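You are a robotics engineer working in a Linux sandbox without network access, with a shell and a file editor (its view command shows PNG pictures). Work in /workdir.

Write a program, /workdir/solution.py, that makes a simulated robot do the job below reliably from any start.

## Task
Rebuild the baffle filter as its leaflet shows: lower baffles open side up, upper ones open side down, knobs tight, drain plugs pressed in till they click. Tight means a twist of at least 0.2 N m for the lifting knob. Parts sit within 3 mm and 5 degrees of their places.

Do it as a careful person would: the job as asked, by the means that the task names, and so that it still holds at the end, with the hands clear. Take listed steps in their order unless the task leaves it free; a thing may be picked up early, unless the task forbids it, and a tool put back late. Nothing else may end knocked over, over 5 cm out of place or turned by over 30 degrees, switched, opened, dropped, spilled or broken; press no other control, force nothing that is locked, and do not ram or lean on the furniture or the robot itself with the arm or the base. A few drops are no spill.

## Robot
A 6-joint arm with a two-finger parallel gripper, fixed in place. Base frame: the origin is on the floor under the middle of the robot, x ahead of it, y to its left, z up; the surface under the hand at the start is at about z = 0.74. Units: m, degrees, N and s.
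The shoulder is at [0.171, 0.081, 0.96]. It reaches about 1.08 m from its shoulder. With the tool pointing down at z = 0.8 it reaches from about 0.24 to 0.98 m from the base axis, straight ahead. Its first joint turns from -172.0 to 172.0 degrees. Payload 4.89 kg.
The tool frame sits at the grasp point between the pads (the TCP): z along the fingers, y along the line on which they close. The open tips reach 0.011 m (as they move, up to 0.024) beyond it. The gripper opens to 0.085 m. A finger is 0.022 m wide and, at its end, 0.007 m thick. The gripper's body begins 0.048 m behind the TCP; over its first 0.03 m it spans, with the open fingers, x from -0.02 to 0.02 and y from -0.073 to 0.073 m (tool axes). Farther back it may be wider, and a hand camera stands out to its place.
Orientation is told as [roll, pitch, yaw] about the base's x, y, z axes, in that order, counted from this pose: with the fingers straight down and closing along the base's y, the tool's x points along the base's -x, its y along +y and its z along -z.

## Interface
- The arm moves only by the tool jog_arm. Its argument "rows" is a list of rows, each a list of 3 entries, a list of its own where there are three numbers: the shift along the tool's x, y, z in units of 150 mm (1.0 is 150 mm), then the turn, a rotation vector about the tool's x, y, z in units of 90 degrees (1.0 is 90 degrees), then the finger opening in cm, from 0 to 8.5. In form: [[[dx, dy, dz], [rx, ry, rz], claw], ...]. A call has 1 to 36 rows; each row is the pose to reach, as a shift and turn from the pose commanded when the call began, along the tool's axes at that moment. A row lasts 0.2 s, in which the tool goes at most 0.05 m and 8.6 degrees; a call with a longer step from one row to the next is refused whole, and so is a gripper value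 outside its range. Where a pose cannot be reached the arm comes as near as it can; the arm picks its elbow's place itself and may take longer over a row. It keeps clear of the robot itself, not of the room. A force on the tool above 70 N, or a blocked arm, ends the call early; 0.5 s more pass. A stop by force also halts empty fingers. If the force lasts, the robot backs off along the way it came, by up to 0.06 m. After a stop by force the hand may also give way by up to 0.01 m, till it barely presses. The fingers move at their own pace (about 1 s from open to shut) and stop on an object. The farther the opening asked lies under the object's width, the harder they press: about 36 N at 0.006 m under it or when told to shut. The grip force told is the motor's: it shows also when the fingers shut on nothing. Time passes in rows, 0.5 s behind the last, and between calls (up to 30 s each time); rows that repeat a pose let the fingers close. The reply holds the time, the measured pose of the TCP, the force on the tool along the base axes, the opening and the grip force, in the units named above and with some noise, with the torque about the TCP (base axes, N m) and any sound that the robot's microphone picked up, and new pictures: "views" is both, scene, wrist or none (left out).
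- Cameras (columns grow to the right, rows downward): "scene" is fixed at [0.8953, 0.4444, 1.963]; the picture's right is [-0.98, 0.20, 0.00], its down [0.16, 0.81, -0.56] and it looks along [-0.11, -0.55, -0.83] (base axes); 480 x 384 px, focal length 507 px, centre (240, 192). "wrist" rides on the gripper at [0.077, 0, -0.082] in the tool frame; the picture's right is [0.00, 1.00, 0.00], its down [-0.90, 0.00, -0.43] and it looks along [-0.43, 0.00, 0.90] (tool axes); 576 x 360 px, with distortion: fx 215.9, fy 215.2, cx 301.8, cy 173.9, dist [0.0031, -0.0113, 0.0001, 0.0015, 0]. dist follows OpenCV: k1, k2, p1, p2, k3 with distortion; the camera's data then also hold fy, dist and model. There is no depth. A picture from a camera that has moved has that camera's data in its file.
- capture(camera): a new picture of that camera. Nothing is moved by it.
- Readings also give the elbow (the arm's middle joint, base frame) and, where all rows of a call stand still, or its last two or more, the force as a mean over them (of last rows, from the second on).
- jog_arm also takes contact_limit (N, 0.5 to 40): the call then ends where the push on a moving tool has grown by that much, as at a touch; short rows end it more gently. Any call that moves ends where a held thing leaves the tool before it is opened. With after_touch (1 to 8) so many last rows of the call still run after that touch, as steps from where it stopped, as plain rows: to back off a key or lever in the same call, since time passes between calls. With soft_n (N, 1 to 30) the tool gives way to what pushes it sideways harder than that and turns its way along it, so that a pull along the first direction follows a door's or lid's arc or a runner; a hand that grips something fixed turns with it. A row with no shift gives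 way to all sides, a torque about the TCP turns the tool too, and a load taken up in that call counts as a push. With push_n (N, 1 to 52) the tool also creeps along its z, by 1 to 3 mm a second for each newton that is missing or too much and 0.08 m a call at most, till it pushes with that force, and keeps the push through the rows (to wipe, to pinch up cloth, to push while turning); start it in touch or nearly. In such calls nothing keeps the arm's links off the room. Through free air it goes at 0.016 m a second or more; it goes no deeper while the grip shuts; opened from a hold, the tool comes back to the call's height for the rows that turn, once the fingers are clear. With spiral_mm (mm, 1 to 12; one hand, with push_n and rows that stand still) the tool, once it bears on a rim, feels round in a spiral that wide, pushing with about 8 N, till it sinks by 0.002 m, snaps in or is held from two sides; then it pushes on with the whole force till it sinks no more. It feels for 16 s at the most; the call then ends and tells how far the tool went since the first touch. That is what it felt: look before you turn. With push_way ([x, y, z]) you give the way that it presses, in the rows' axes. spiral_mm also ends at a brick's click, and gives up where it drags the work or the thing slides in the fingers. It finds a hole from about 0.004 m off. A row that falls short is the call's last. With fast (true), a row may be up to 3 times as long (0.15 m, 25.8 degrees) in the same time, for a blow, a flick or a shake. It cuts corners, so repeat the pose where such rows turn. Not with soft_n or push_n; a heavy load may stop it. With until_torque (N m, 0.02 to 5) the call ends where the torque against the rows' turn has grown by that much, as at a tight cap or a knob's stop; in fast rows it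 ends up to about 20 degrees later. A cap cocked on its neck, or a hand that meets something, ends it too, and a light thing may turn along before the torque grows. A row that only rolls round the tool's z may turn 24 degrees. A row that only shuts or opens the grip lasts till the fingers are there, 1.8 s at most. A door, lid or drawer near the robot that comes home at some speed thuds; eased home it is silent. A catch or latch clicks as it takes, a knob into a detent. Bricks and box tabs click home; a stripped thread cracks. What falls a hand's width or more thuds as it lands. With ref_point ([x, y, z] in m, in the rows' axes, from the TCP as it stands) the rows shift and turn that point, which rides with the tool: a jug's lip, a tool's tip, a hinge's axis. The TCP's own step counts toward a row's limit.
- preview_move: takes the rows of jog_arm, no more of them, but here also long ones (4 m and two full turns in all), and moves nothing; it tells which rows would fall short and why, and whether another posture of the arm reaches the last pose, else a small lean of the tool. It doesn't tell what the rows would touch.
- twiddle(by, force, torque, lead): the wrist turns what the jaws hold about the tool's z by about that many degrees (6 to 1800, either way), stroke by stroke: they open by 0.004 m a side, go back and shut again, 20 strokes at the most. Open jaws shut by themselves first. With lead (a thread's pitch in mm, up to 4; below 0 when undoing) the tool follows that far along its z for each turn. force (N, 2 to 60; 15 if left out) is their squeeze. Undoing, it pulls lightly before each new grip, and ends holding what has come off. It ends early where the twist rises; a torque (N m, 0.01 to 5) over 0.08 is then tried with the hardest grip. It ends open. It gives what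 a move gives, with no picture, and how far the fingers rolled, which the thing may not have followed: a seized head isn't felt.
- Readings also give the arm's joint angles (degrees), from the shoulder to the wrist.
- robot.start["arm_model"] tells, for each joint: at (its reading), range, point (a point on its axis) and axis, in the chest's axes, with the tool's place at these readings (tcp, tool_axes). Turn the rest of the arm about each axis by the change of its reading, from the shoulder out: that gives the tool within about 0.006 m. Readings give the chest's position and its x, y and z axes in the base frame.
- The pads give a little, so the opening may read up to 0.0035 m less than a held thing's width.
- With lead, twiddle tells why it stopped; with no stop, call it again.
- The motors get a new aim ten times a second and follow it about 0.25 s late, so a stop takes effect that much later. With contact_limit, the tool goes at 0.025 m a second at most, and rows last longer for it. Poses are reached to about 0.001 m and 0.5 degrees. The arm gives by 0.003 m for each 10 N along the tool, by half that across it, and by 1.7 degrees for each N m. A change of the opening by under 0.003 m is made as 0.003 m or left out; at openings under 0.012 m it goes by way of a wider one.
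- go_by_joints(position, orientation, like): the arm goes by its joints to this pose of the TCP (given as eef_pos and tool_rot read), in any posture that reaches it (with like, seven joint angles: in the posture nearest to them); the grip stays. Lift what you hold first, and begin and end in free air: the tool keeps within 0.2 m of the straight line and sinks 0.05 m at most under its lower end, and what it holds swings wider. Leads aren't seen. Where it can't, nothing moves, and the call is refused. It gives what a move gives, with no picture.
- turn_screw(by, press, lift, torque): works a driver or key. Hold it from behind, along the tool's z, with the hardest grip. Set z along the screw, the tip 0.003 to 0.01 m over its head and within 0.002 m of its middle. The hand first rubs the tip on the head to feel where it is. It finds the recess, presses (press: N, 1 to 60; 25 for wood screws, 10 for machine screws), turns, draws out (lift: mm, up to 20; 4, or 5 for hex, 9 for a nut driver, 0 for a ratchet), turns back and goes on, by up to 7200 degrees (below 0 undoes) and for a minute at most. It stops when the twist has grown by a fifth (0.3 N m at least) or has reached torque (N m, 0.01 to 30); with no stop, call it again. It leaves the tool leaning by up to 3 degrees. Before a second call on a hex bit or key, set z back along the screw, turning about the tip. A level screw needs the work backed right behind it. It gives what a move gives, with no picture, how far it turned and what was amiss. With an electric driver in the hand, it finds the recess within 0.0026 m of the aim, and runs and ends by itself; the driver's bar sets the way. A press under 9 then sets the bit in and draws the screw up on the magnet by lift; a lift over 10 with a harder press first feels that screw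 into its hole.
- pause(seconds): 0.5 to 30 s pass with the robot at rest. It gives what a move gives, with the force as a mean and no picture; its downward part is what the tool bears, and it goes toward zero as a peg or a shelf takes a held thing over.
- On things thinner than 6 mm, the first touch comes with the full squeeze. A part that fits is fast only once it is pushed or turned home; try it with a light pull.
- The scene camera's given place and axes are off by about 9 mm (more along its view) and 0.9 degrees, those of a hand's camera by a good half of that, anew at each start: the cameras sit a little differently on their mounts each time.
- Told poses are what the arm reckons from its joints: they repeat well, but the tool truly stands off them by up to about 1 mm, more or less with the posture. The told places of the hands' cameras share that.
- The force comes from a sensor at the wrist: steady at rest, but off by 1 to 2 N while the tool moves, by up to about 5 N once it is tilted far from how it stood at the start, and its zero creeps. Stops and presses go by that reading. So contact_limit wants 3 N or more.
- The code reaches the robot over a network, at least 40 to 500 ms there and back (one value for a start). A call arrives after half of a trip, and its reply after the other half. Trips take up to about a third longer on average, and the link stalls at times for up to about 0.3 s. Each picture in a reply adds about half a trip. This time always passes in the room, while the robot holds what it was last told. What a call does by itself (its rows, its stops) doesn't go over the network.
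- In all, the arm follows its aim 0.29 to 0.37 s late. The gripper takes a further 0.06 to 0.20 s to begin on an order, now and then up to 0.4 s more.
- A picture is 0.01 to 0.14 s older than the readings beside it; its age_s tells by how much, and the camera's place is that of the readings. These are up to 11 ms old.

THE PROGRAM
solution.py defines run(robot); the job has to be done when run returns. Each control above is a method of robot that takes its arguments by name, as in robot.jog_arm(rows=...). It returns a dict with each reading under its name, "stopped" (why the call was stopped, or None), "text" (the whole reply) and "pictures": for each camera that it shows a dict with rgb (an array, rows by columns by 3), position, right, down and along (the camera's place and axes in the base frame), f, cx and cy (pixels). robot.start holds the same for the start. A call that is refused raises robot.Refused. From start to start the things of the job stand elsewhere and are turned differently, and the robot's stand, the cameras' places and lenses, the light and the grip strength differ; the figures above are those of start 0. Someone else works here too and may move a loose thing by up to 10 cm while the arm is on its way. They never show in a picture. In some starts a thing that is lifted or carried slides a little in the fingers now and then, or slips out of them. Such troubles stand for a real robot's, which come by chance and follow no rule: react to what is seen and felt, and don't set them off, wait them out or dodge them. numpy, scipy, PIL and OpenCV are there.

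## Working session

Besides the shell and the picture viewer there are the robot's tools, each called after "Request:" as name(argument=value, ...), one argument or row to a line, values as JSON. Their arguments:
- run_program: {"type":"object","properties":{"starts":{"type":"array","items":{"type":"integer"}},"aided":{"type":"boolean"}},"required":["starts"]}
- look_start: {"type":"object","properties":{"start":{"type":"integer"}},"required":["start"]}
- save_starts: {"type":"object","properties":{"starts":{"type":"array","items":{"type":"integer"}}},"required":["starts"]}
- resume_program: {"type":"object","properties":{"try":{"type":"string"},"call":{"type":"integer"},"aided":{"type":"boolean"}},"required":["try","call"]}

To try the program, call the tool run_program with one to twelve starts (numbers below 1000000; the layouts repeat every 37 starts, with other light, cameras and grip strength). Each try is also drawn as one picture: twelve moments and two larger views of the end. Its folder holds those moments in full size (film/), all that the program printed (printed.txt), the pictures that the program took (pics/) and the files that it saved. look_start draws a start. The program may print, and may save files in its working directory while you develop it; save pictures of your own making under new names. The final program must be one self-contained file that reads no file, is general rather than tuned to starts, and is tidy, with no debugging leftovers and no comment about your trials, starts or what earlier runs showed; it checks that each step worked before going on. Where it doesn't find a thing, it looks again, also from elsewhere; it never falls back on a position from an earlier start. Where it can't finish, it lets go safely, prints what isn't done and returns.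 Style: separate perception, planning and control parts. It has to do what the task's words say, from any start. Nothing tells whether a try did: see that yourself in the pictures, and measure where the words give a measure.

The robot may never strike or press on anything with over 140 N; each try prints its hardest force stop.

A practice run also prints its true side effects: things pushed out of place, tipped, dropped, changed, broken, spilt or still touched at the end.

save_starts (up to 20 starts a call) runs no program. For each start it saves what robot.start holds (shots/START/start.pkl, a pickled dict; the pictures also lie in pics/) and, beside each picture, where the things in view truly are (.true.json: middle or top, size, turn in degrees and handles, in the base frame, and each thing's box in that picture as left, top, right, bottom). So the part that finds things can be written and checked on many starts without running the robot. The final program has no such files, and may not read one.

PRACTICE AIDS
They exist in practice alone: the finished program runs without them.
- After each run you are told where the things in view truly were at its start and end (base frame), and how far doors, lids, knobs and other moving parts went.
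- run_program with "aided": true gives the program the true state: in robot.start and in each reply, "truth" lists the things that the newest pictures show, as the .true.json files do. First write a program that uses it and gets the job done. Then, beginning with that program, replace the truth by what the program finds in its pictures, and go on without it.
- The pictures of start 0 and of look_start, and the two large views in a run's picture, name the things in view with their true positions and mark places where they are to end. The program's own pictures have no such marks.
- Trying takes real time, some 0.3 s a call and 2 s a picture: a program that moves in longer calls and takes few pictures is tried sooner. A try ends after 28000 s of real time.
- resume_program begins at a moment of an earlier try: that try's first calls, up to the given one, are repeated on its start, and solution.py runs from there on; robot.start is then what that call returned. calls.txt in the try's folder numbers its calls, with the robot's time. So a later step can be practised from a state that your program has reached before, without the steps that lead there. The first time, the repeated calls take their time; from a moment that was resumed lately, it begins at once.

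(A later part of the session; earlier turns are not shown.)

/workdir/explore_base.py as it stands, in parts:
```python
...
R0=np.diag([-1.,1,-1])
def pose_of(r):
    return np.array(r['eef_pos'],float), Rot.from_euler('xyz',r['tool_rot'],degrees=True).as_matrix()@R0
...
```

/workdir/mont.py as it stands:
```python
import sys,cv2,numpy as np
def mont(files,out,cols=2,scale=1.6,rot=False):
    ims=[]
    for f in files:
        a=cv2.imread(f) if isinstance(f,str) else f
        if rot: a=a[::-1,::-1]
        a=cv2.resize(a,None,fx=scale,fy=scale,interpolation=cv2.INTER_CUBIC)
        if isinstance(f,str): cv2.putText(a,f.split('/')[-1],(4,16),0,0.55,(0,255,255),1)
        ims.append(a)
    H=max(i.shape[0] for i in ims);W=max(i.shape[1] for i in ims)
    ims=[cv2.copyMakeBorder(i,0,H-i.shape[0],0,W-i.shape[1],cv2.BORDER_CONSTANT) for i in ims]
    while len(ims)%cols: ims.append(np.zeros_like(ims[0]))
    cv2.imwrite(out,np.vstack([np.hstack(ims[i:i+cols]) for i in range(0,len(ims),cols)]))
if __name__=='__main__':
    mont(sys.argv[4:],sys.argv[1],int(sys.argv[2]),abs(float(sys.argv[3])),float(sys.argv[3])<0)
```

View /workdir/v/a.png

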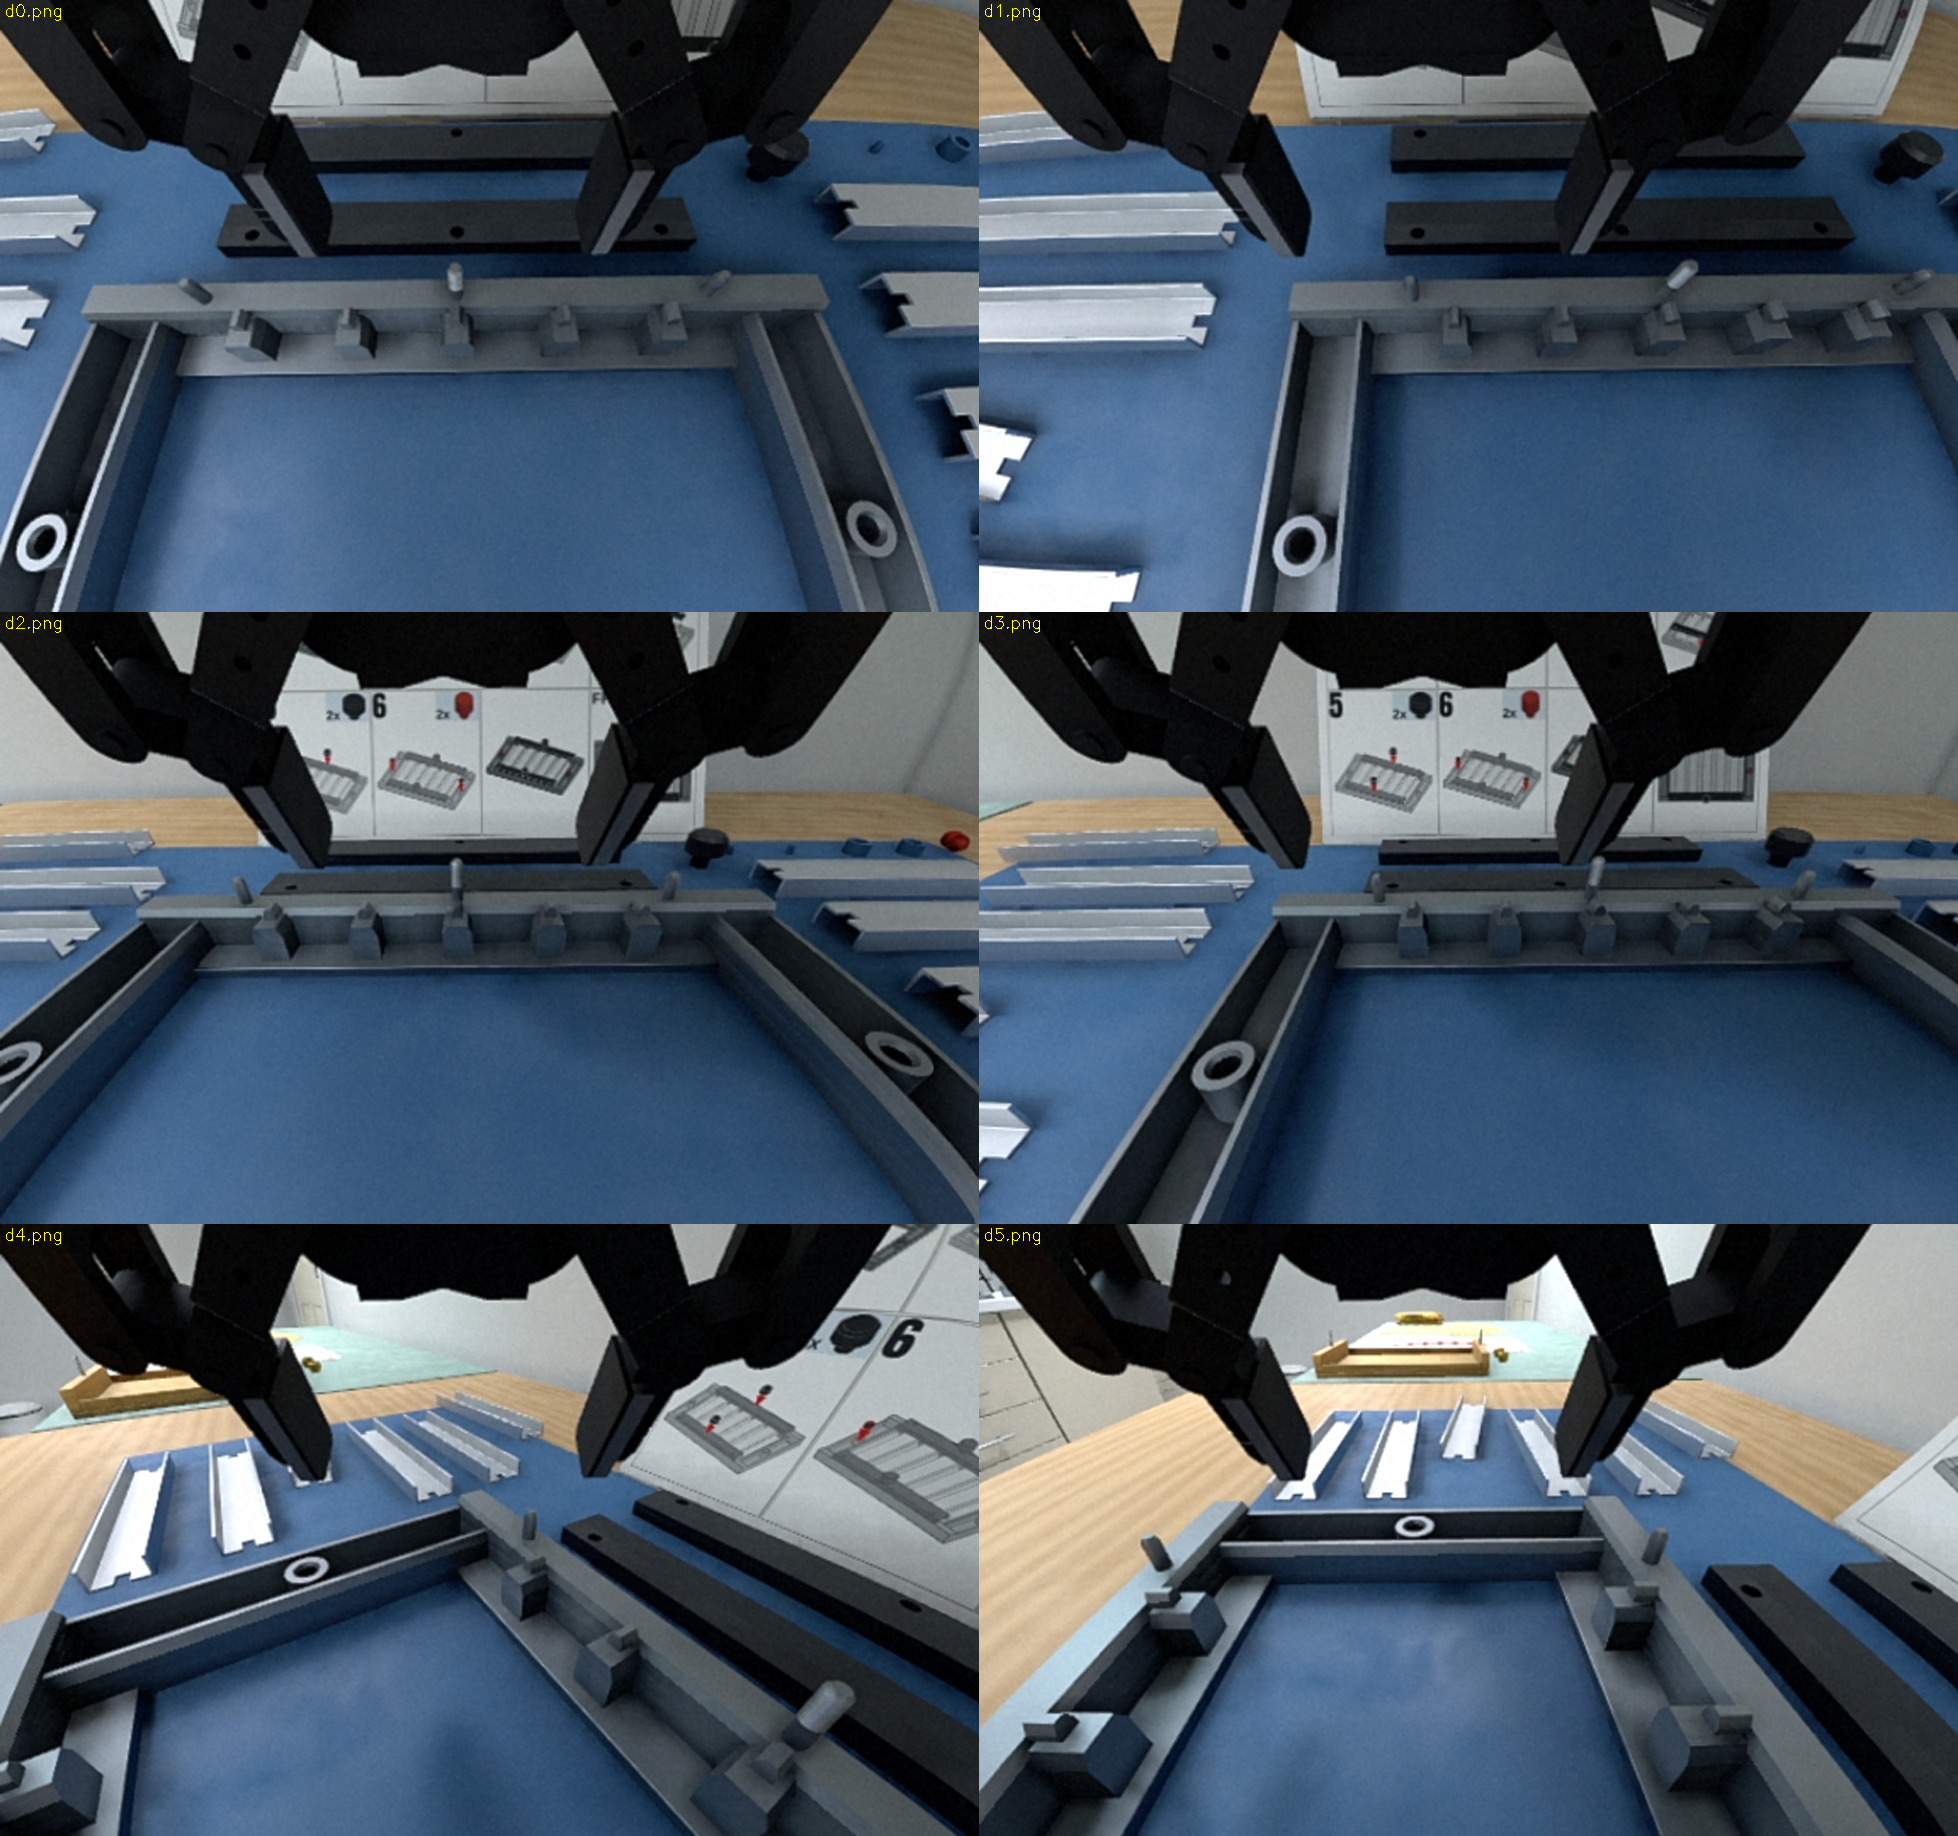

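View /workdir/v/b.png

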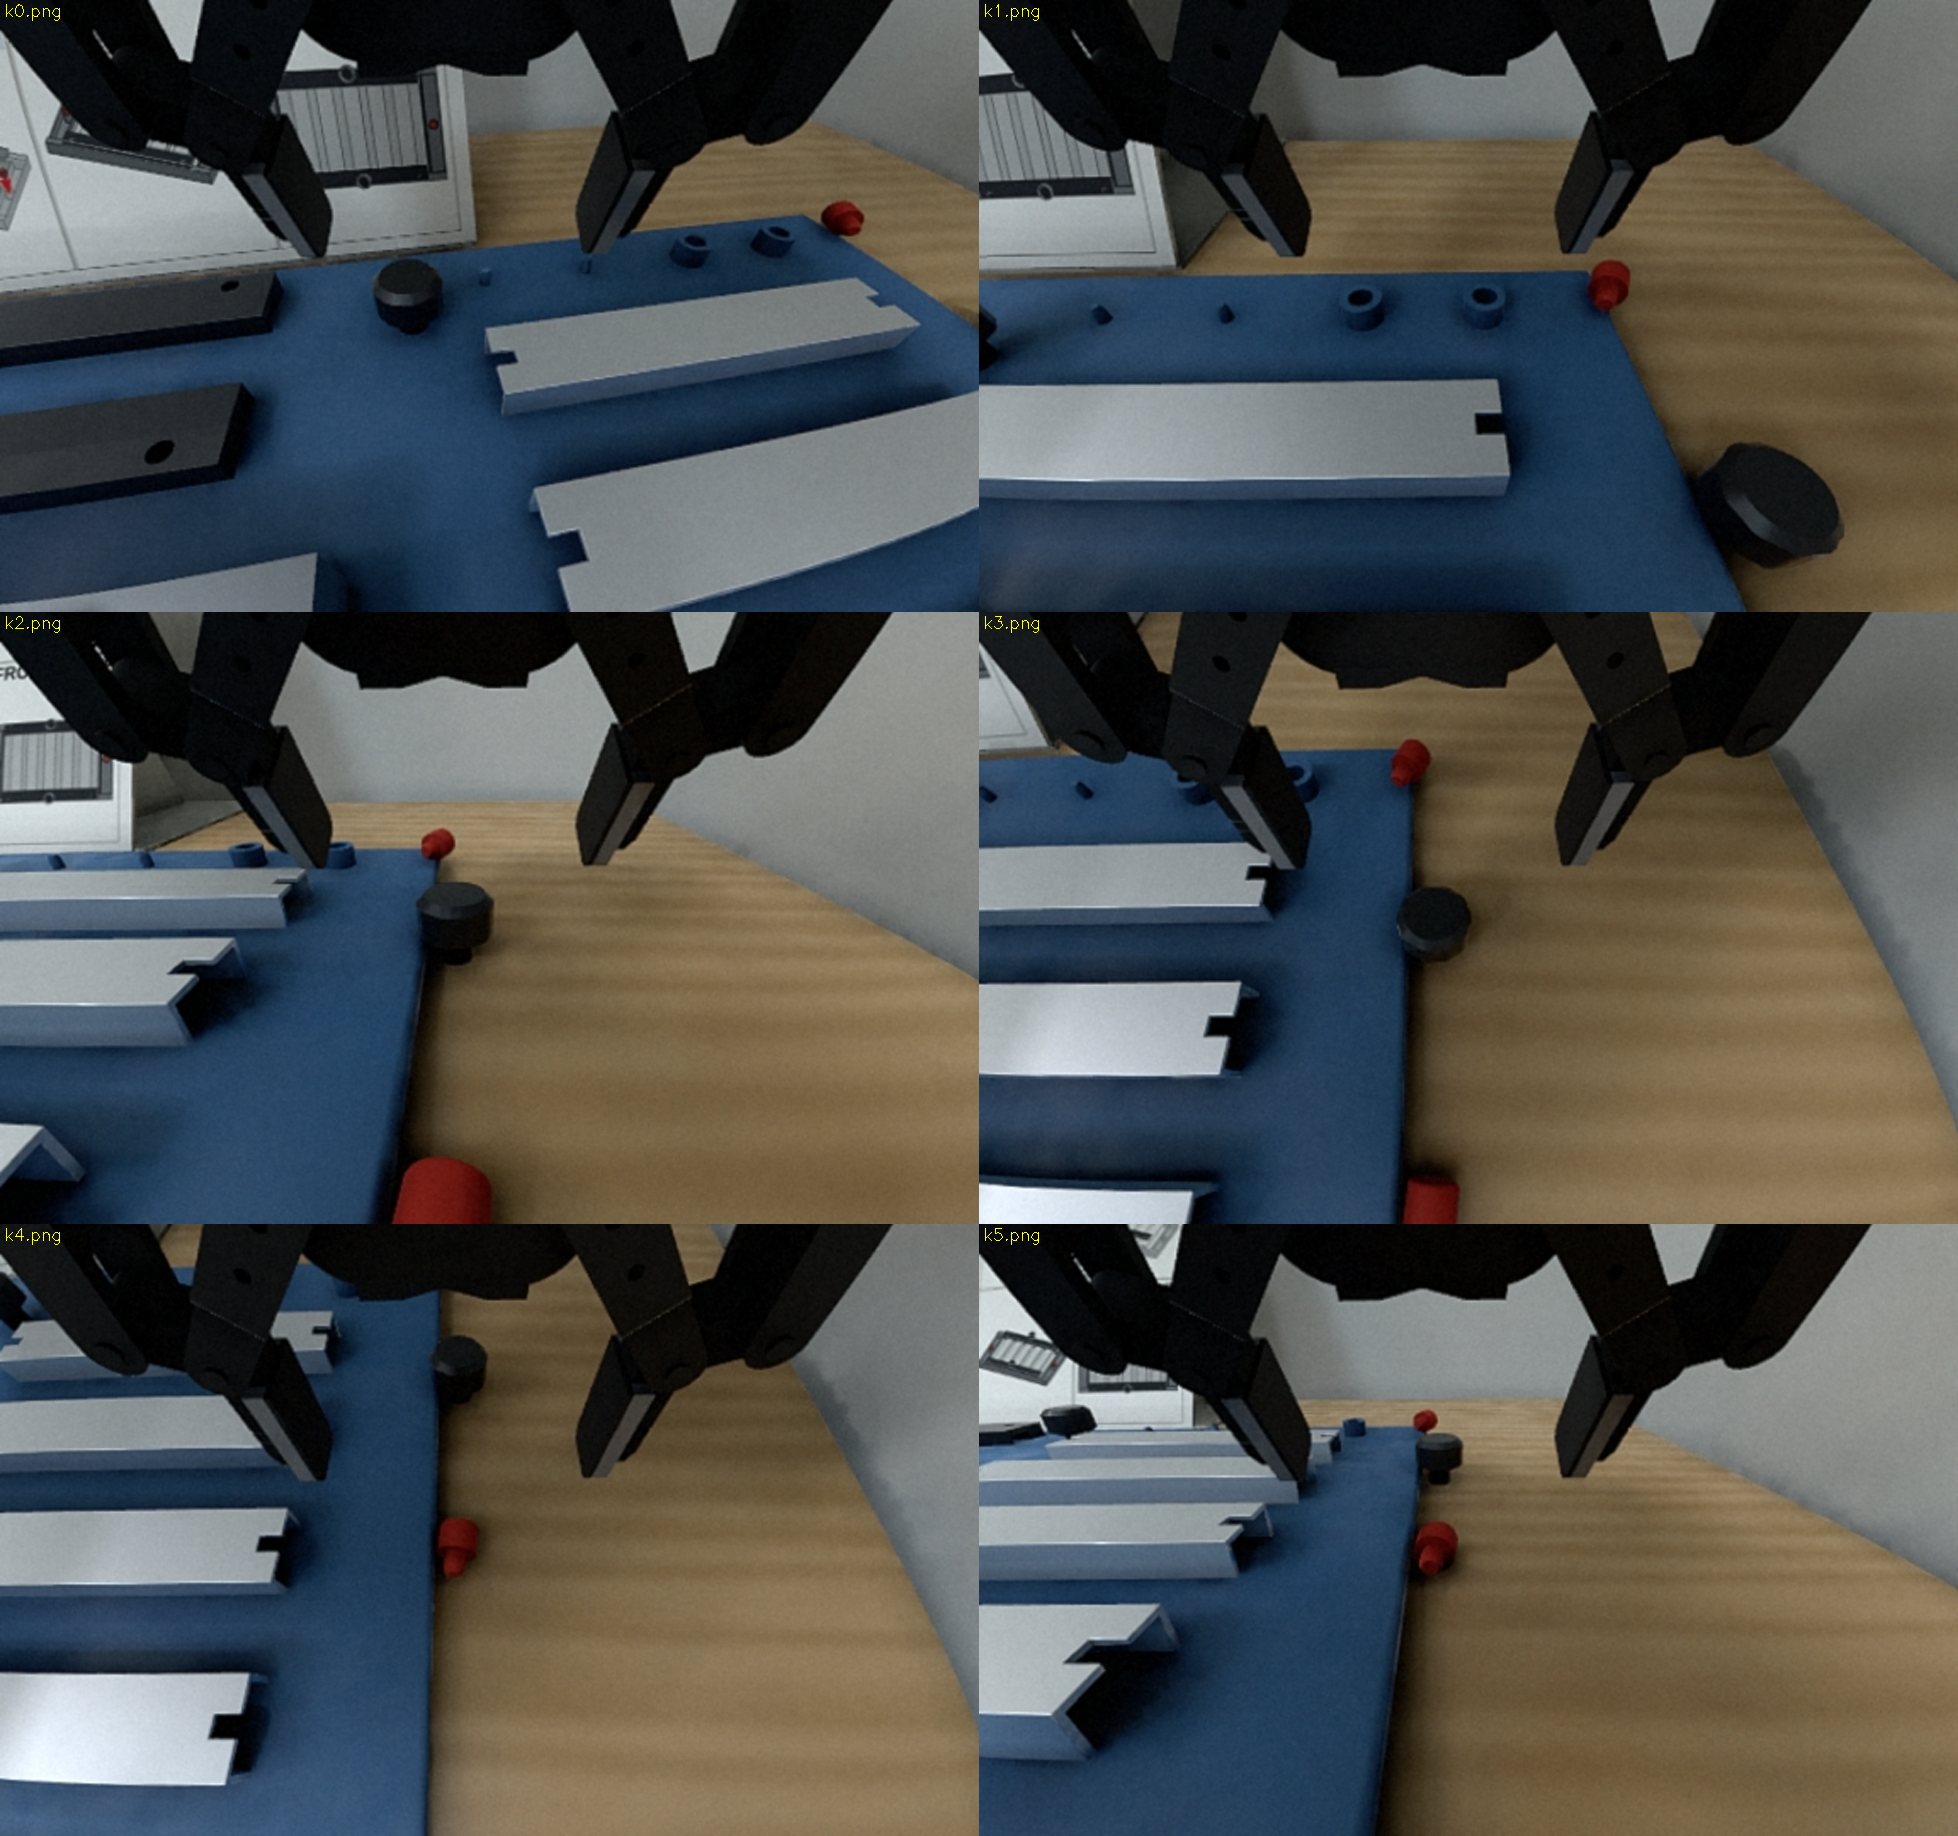

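```bash
cd /workdir && cat > t.py <<'E'
import pickle,numpy as np,sys
sys.path.insert(0,'.')
from explore_base import *
np.set_printoptions(precision=4,suppress=True,linewidth=200)
for s in range(37):
    d=pickle.load(open(f'shots/{s}/start.pkl','rb'))
    w=d['pictures']['wrist']; p,R=pose_of(d)
    sc=d['pictures']['scene']
    print(s,w['rgb'].shape[:2],w['f'],w.get('fy'),w['cx'],w['cy'],w.get('dist'),w.get('model'),R.T@(w['position']-p),R.T@w['along'],'| sc',sc['rgb'].shape[:2],sc.get('dist'))
E
python3 t.py; python3 -c "
import sys; sys.path.insert(0,'/workdir')
from mont import mont
mont([f'/workdir/shots/{i}/pics/000_wrist.png' for i in range(1,21)],'/workdir/v/a.png',4,0.85)
"
```

```text
0 (360, 576) 215.9 215.2 301.8 173.9 [ 0.0031 -0.0113  0.0001  0.0015  0.    ] radial [ 0.0781 -0.0009 -0.0823] [-0.4291  0.0007  0.9033] | sc (384, 480) None
1 (360, 576) 215.9 215.2 301.8 173.9 [ 0.0031 -0.0113  0.0001  0.0015  0.    ] radial [ 0.0758 -0.0002 -0.0822] [-0.4308  0.0008  0.9025] | sc (384, 480) None
2 (360, 576) 215.9 215.2 301.8 173.9 [ 0.0031 -0.0113  0.0001  0.0015  0.    ] radial [ 0.0778  0.0007 -0.0824] [-0.4319 -0.0005  0.9019] | sc (384, 480) None
3 (360, 576) 215.9 215.2 301.8 173.9 [ 0.0031 -0.0113  0.0001  0.0015  0.    ] radial [ 0.0758 -0.0008 -0.0824] [-0.4307  0.0002  0.9025] | sc (384, 480) None
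4 (360, 576) 215.9 215.2 301.8 173.9 [ 0.0031 -0.0113  0.0001  0.0015  0.    ] radial [ 0.0777 -0.0006 -0.0825] [-0.428   0.0008  0.9038] | sc (384, 480) None
5 (360, 576) 215.9 215.2 301.8 173.9 [ 0.0031 -0.0113  0.0001  0.0015  0.    ] radial [ 0.0774  0.0009 -0.0822] [-0.4318 -0.0002  0.9019] | sc (384, 480) None
6 (360, 576) 215.9 215.2 301.8 173.9 [ 0.0031 -0.0113  0.0001  0.0015  0.    ] radial [ 0.078   0.0005 -0.0821] [-0.4313  0.0016  0.9022] | sc (384, 480) None
7 (360, 576) 215.9 215.2 301.8 173.9 [ 0.0031 -0.0113  0.0001  0.0015  0.    ] radial [ 0.0779 -0.0006 -0.0822] [-0.4301  0.0004  0.9027] | sc (384, 480) None
8 (360, 576) 215.9 215.2 301.8 173.9 [ 0.0031 -0.0113  0.0001  0.0015  0.    ] radial [ 0.0757 -0.0007 -0.0824] [-0.4305 -0.0009  0.9026] | sc (384, 480) None
9 (360, 576) 215.9 215.2 301.8 173.9 [ 0.0031 -0.0113  0.0001  0.0015  0.    ] radial [ 0.0758 -0.0008 -0.0822] [-0.4298  0.0006  0.903 ] | sc (384, 480) None
10 (360, 576) 215.9 215.2 301.8 173.9 [ 0.0031 -0.0113  0.0001  0.0015  0.    ] radial [ 0.0775 -0.0009 -0.082 ] [-0.4297  0.0007  0.903 ] | sc (384, 480) None
11 (360, 576) 215.9 215.2 301.8 173.9 [ 0.0031 -0.0113  0.0001  0.0015  0.    ] radial [ 0.0809  0.0001 -0.0808] [-0.4308 -0.0002  0.9024] | sc (384, 480) None
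12 (360, 576) 215.9 215.2 301.8 173.9 [ 0.0031 -0.0113  0.0001  0.0015  0.    ] radial [ 0.0769  0.0014 -0.0824] [-0.4293  0.0012  0.9032] | sc (384, 480) None
13 (360, 576) 215.9 215.2 301.8 173.9 [ 0.0031 -0.0113  0.0001  0.0015  0.    ] radial [ 0.0758 -0.0008 -0.0819] [-0.4296 -0.0007  0.9031] | sc (384, 480) None
14 (360, 576) 215.9 215.2 301.8 173.9 [ 0.0031 -0.0113  0.0001  0.0015  0.    ] radial [ 0.0766 -0.0009 -0.0817] [-0.4307  0.003   0.9024] | sc (384, 480) None
15 (360, 576) 215.9 215.2 301.8 173.9 [ 0.0031 -0.0113  0.0001  0.0015  0.    ] radial [ 0.0762 -0.0011 -0.0826] [-0.4302 -0.0003  0.9027] | sc (384, 480) None
16 (360, 576) 215.9 215.2 301.8 173.9 [ 0.0031 -0.0113  0.0001  0.0015  0.    ] radial [ 0.0761  0.0004 -0.0821] [-0.4293  0.0004  0.9031] | sc (384, 480) None
17 (360, 576) 215.9 215.2 301.8 173.9 [ 0.0031 -0.0113  0.0001  0.0015  0.    ] radial [ 0.0774 -0.0009 -0.0825] [-0.4299 -0.0011  0.9029] | sc (384, 480) None
18 (360, 576) 215.9 215.2 301.8 173.9 [ 0.0031 -0.0113  0.0001  0.0015  0.    ] radial [ 0.0773 -0.0013 -0.0825] [-0.4314 -0.0017  0.9021] | sc (384, 480) None
19 (360, 576) 215.9 215.2 301.8 173.9 [ 0.0031 -0.0113  0.0001  0.0015  0.    ] radial [ 0.0775  0.0008 -0.0824] [-0.4305  0.0016  0.9025] | sc (384, 480) None
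20 (360, 576) 215.9 215.2 301.8 173.9 [ 0.0031 -0.0113  0.0001  0.0015  0.    ] radial [ 0.0772 -0.0012 -0.0824] [-0.431  -0.      0.9024] | sc (384, 480) None
21 (360, 576) 215.9 215.2 301.8 173.9 [ 0.0031 -0.0113  0.0001  0.0015  0.    ] radial [ 0.0766  0.0013 -0.0822] [-0.4292 -0.0004  0.9032] | sc (384, 480) None
22 (360, 576) 215.9 215.2 301.8 173.9 [ 0.0031 -0.0113  0.0001  0.0015  0.    ] radial [ 0.076  -0.0007 -0.0823] [-0.4304 -0.0003  0.9026] | sc (384, 480) None
23 (360, 576) 215.9 215.2 301.8 173.9 [ 0.0031 -0.0113  0.0001  0.0015  0.    ] radial [ 0.0777  0.0009 -0.0822] [-0.4296  0.001   0.903 ] | sc (384, 480) None
24 (360, 576) 215.9 215.2 301.8 173.9 [ 0.0031 -0.0113  0.0001  0.0015  0.    ] radial [ 0.0781  0.0001 -0.0824] [-0.4287  0.0001  0.9034] | sc (384, 480) None
25 (360, 576) 215.9 215.2 301.8 173.9 [ 0.0031 -0.0113  0.0001  0.0015  0.    ] radial [ 0.0769 -0.0009 -0.0819] [-0.4309  0.0008  0.9024] | sc (384, 480) None
26 (360, 576) 215.9 215.2 301.8 173.9 [ 0.0031 -0.0113  0.0001  0.0015  0.    ] radial [ 0.0776 -0.0002 -0.0819] [-0.4301  0.0015  0.9028] | sc (384, 480) None
27 (360, 576) 215.9 215.2 301.8 173.9 [ 0.0031 -0.0113  0.0001  0.0015  0.    ] radial [ 0.0773 -0.001  -0.0823] [-0.4304  0.0008  0.9026] | sc (384, 480) None
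28 (360, 576) 215.9 215.2 301.8 173.9 [ 0.0031 -0.0113  0.0001  0.0015  0.    ] radial [ 0.0778  0.     -0.0818] [-0.432   0.0017  0.9019] | sc (384, 480) None
29 (360, 576) 215.9 215.2 301.8 173.9 [ 0.0031 -0.0113  0.0001  0.0015  0.    ] radial [ 0.0755 -0.0001 -0.0821] [-0.4298  0.0008  0.9029] | sc (384, 480) None
30 (360, 576) 215.9 215.2 301.8 173.9 [ 0.0031 -0.0113  0.0001  0.0015  0.    ] radial [ 0.0768  0.0017 -0.0824] [-0.4289  0.0008  0.9034] | sc (384, 480) None
31 (360, 576) 215.9 215.2 301.8 173.9 [ 0.0031 -0.0113  0.0001  0.0015  0.    ] radial [ 0.0777 -0.0008 -0.0821] [-0.4294  0.0013  0.9032] | sc (384, 480) None
32 (360, 576) 215.9 215.2 301.8 173.9 [ 0.0031 -0.0113  0.0001  0.0015  0.    ] radial [ 0.0765  0.0011 -0.0821] [-0.4302  0.0019  0.9027] | sc (384, 480) None
33 (360, 576) 215.9 215.2 301.8 173.9 [ 0.0031 -0.0113  0.0001  0.0015  0.    ] radial [ 0.078  -0.0009 -0.0824] [-0.4317  0.0001  0.9021] | sc (384, 480) None
34 (360, 576) 215.9 215.2 301.8 173.9 [ 0.0031 -0.0113  0.0001  0.0015  0.    ] radial [ 0.0761 -0.0008 -0.0824] [-0.4292 -0.0001  0.9032] | sc (384, 480) None
35 (360, 576) 215.9 215.2 301.8 173.9 [ 0.0031 -0.0113  0.0001  0.0015  0.    ] radial [ 0.0767  0.0015 -0.0823] [-0.4313 -0.0007  0.9022] | sc (384, 480) None
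36 (360, 576) 215.9 215.2 301.8 173.9 [ 0.0031 -0.0113  0.0001  0.0015  0.    ] radial [ 0.0776  0.0006 -0.0823] [-0.43   -0.0006  0.9028] | sc (384, 480) None
```

View /workdir/v/a.png

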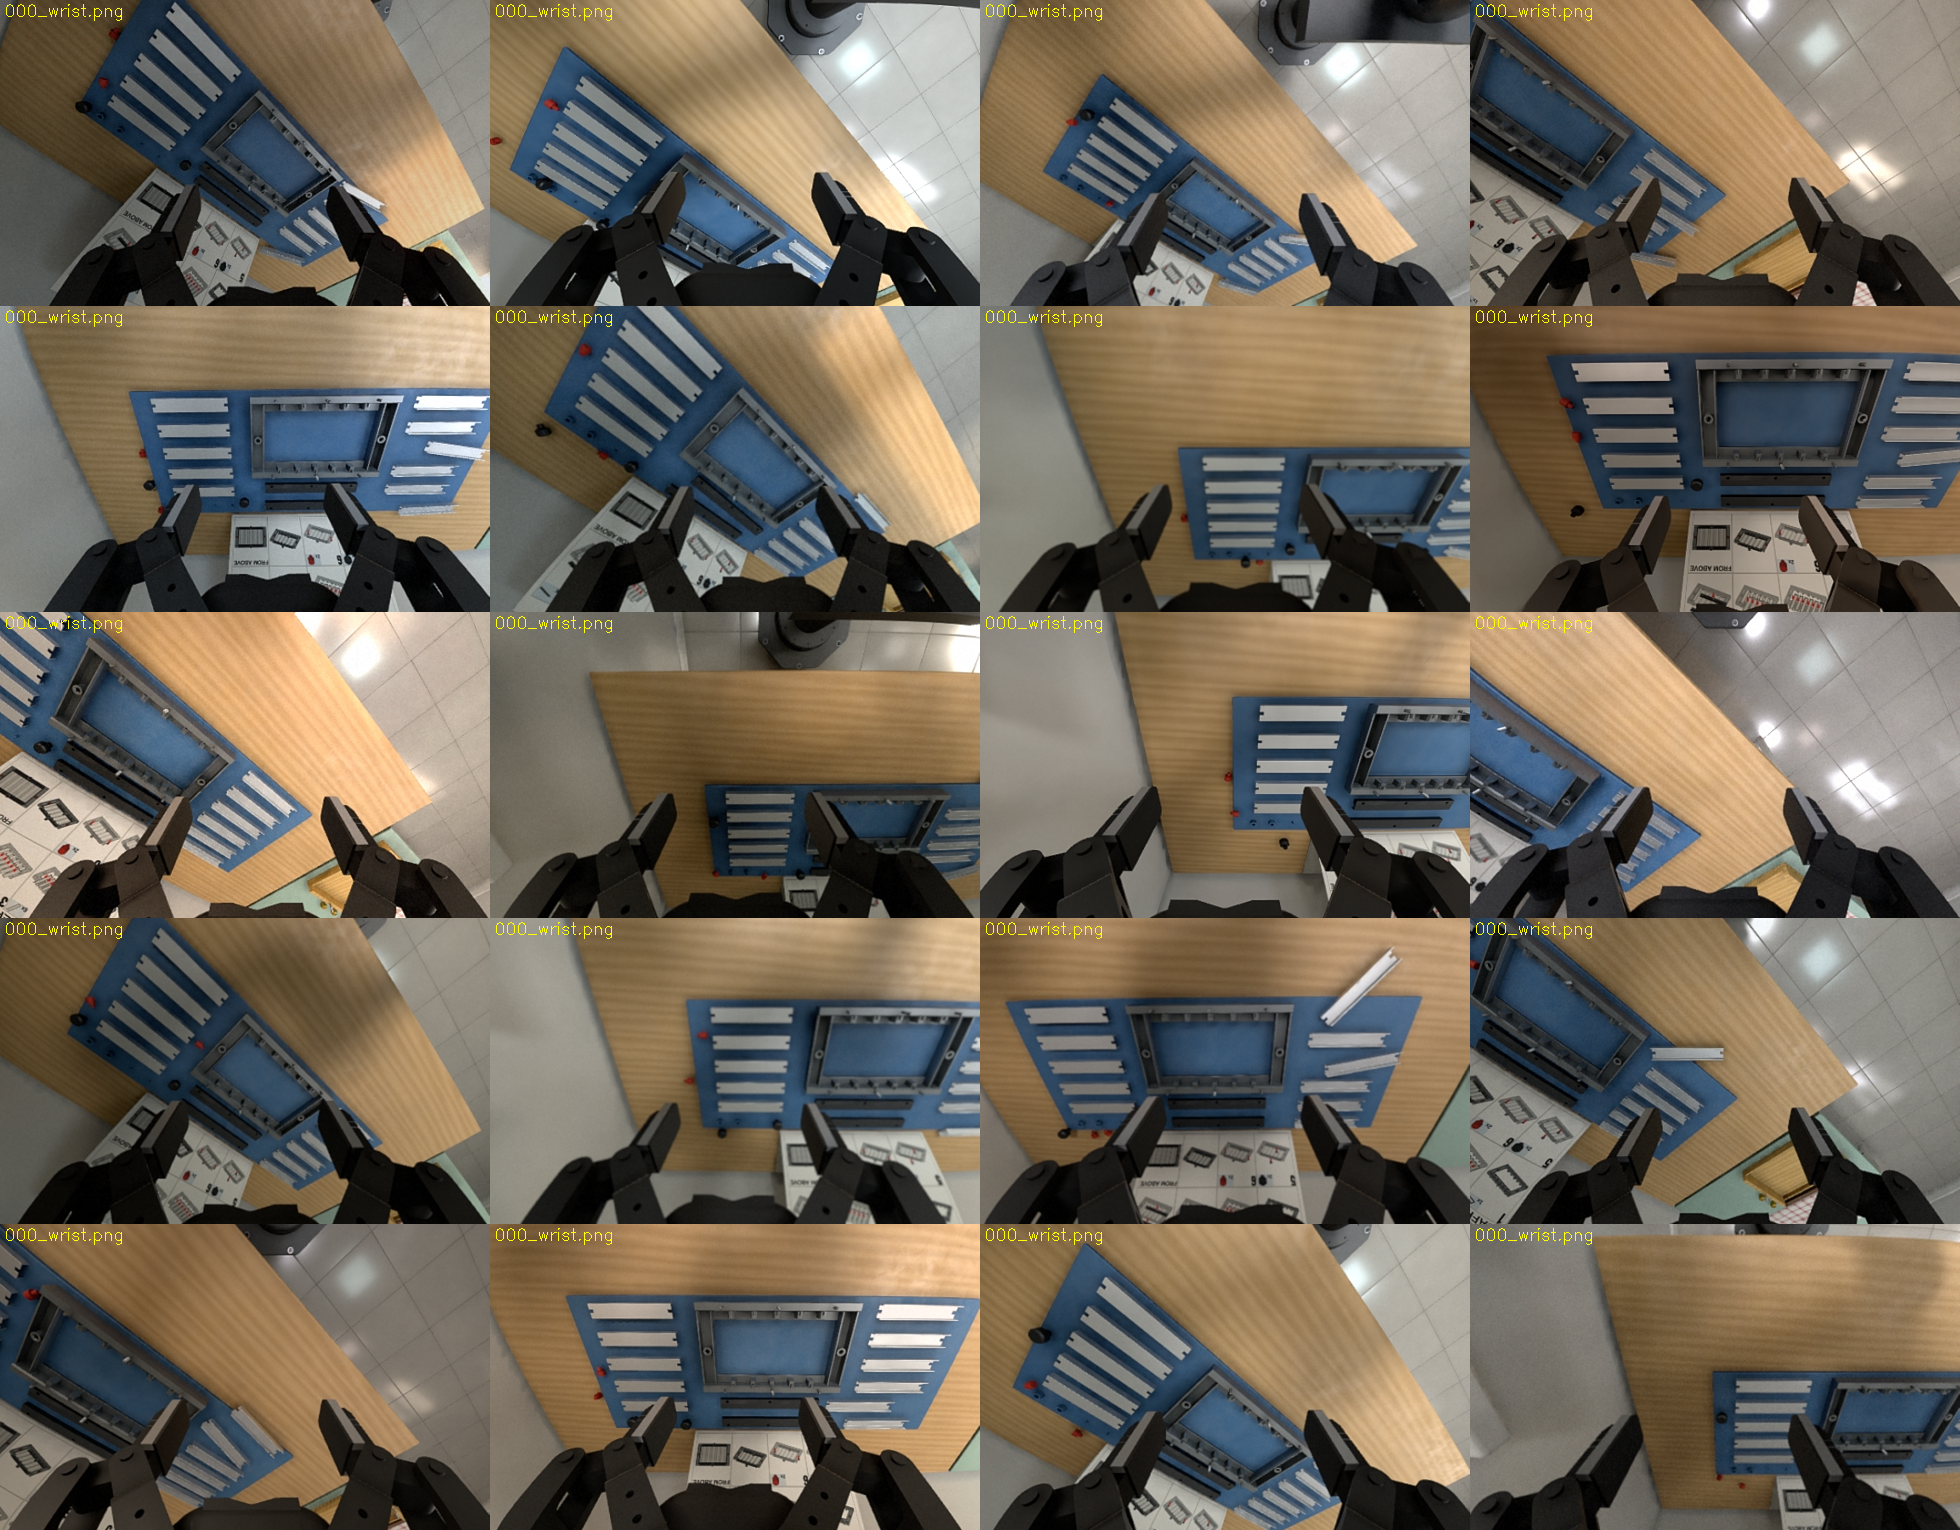

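```bash
cd /workdir && cat > geo.py <<'E'
import pickle,numpy as np,cv2,glob
from scipy.spatial.transform import Rotation as Rot
np.set_printoptions(precision=4,suppress=True,linewidth=200)
class Cam:
    def __init__(s,pic,corr=np.zeros(6)):
        s.pic=pic; s.rgb=pic['rgb']
        s.R0=np.stack([pic['right'],pic['down'],pic['along']],1); u,_,v=np.linalg.svd(s.R0); s.R0=u@v
        s.p0=np.array(pic['position']); s.K=np.array([[pic['f'],0,pic['cx']],[0,pic.get('fy',pic['f']),pic['cy']],[0,0,1]])
        s.d=np.array(pic.get('dist',np.zeros(5)),float); s.set(corr)
    def set(s,c):
        s.p=s.p0+s.R0@c[:3]; s.R=s.R0@Rot.from_rotvec(c[3:6]).as_matrix(); return s
    def proj(s,P):
        q=(np.asarray(P,float)-s.p)@s.R; x=q[...,0]/q[...,2]; y=q[...,1]/q[...,2]; r=x*x+y*y
        k1,k2,p1,p2,k3=s.d; g=1+r*(k1+r*(k2+r*k3))
        u=x*g+2*p1*x*y+p2*(r+2*x*x); v=y*g+p1*(r+2*y*y)+2*p2*x*y
        o=np.stack([u*s.K[0,0]+s.K[0,2]-.5,v*s.K[1,1]+s.K[1,2]-.5],-1)
        o[(q[...,2]<0.005)|(r>3.6)]=-1000
        return o
    def ray(s,uv):
        uv=np.asarray(uv,float).reshape(-1,1,2)+.5
        n=cv2.undistortPointsIter(uv,s.K,s.d,None,None,(3,50,1e-9))[:,0]
        d=np.c_[n,np.ones(len(n))]@s.R.T
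        return d/np.linalg.norm(d,axis=1)[:,None]
    def hit(s,uv,z):
        d=s.ray(uv); return s.p+d*((z-s.p[2])/d[:,2])[:,None]
    def ortho(s,x0,x1,y0,y1,z,res):
        X,Y=np.meshgrid(np.arange(x1,x0,-res),np.arange(y1,y0,-res),indexing='ij')
        uv=s.proj(np.stack([X,Y,np.full_like(X,z)],-1)).astype('f')
        return cv2.remap(s.rgb,uv[...,0],uv[...,1],cv2.INTER_CUBIC)
def load(f): return pickle.load(open(f,'rb'))
E
cat > t.py <<'E'
from geo import *
from scipy.optimize import least_squares
fs=sorted(glob.glob('runs/005_start5/[cdkb]*.pkl'))+sorted(glob.glob('runs/004_start5/*.pkl'))
D=[load(f) for f in fs]
for f,d in list(zip(fs,D))[:16]:
    p,R=d['pose']; c=Cam(d['pic']); print(f[-7:],R.T@(c.p-p),Rot.from_matrix(R.T@c.R).as_euler('xyz',degrees=True).round(2),d['pic']['age_s'])
print(Rot.from_matrix(R.T@c.R).as_matrix())
E
python3 t.py
```

```text
/b0.pkl [ 0.0757  0.0003 -0.0819] [-25.44  -0.09  90.02] 0.048
/c0.pkl [ 0.0776  0.001  -0.0818] [-25.51   0.04  90.12] 0.027
/c1.pkl [ 0.076   0.0002 -0.0826] [-25.46  -0.06  90.07] 0.031
/c2.pkl [ 0.0769 -0.001  -0.0823] [-25.4    0.05  90.06] 0.033
/c3.pkl [ 0.0764 -0.0008 -0.0823] [-25.43   0.    90.06] 0.051
/c4.pkl [ 0.076   0.0004 -0.0824] [-25.5  -0.1  90.1] 0.04
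/c5.pkl [ 0.077  0.001 -0.082] [-25.5    0.01  90.1 ] 0.027
/c6.pkl [ 0.0779 -0.0004 -0.0821] [-25.5    0.06  90.08] 0.055
/c7.pkl [ 0.0782 -0.0005 -0.0817] [-25.44   0.11  90.04] 0.051
/d0.pkl [ 0.0774  0.0011 -0.082 ] [-25.51  -0.03  90.04] 0.054
/d1.pkl [ 0.0771  0.0011 -0.0821] [-25.51  -0.01  90.05] 0.043
/d2.pkl [ 0.0769  0.001  -0.082 ] [-25.5   -0.07  90.06] 0.033
/d3.pkl [ 0.0769  0.0009 -0.0825] [-25.51  -0.08  90.09] 0.034
/d4.pkl [ 0.0759  0.0009 -0.0819] [-25.48  -0.07  90.05] 0.023
/d5.pkl [ 0.0755  0.0005 -0.0818] [-25.49  -0.11  90.01] 0.023
/d6.pkl [ 0.0759  0.0003 -0.0825] [-25.46  -0.05  90.09] 0.026
[[-0.0016 -0.9029 -0.4298]
 [ 1.     -0.0011 -0.0015]
 [ 0.0009 -0.4298  0.9029]]
```

```bash
cd /workdir && cat > t.py <<'E'
from geo import *
from scipy.optimize import least_squares
fs=sorted(glob.glob('runs/005_start5/[cdkb]*.pkl'))+sorted(glob.glob('runs/004_start5/*.pkl'))
fs=[f for f in fs if 'k6' not in f]
C=[Cam(load(f)['pic']) for f in fs]
med=np.median(np.stack([c.rgb.mean(2) for c in C]),0); mx=np.percentile(np.stack([c.rgb.mean(2) for c in C]),80,axis=0)
mask=cv2.erode((mx>60).astype('uint8'),np.ones((9,9)))
sift=cv2.SIFT_create(contrastThreshold=0.015)
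F=[]
for c in C:
    g=cv2.cvtColor(c.rgb,cv2.COLOR_RGB2GRAY); k,d=sift.detectAndCompute(g,mask); F.append((np.array([p.pt for p in k])-0.25,d))
bf=cv2.BFMatcher(); M=[]
def resid(a,b,ua,ub):
    da,db=a.ray(ua),b.ray(ub); t=b.p-a.p; n=np.cross(da,db); 
    e=np.cross(t,da); e2=np.cross(t,db)
    return 216*(e*db).sum(1)/np.sqrt((e**2).sum(1)+(e2**2).sum(1))
for i in range(len(C)):
    for j in range(i):
        m=[a for a,b in bf.knnMatch(F[i][1],F[j][1],k=2) if a.distance<0.65*b.distance]
        if len(m)<8 or np.linalg.norm(C[i].p-C[j].p)<0.03: continue
        ua=F[i][0][[a.queryIdx for a in m]]; ub=F[j][0][[a.trainIdx for a in m]]
        ok=abs(resid(C[i],C[j],ua,ub))<15
        if ok.sum()>6: M.append((i,j,ua[ok],ub[ok]))
print(len(M),sum(len(m[2]) for m in M))
def f(x):
    for c in C: c.set(x)
    return np.concatenate([resid(C[i],C[j],ua,ub) for i,j,ua,ub in M])
x=np.zeros(6)
for sc in(3,1,0.4):
    r=least_squares(f,x,loss='cauchy',f_scale=sc,x_scale=0.01); x=r.x; print(x[:3]*1000,np.degrees(x[3:]),np.median(abs(r.fun)))
np.save('corr5.npy',x)
E
python3 t.py
cat > t2.py <<'E'
from geo import *
x=np.load('corr5.npy')
o=[]
for f,z in (('runs/004_start5/frame3.pkl',0.775),('runs/005_start5/d0.pkl',0.775)):
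    c=Cam(load(f)['pic'],x); a=c.ortho(0.66,0.86,-0.04,0.33,z,0.0002)[:,:,::-1].copy()
    for y in np.arange(-0.035,0.33,0.01): 
        u=int((0.33-y)/0.0002); cv2.line(a,(u,0),(u,12),(0,255,255)); 
        if round((y-0.145)*100)%2==0: cv2.putText(a,'%d'%round((y-0.145)*1000),(u-12,26),0,0.4,(0,255,255))
    for xx in np.arange(0.66,0.86,0.01):
        v=int((0.86-xx)/0.0002); cv2.line(a,(0,v),(12,v),(0,255,255)); cv2.putText(a,'%d'%round(xx*1000),(14,v+4),0,0.4,(0,255,255))
    o.append(a[300:])
cv2.imwrite('v/a.png',np.vstack(o))
E
python3 t2.py
```

```text
136 3422
[-3.4281  2.2267 -8.8832] [ 0.2068 -0.0652  0.5709] 0.3044130966873363
[-3.5487  2.2003 -9.0522] [ 0.2198 -0.0598  0.5822] 0.30080669449772446
[-3.5499  2.1755 -9.0685] [ 0.2198 -0.0603  0.5863] 0.30030381633540887
```

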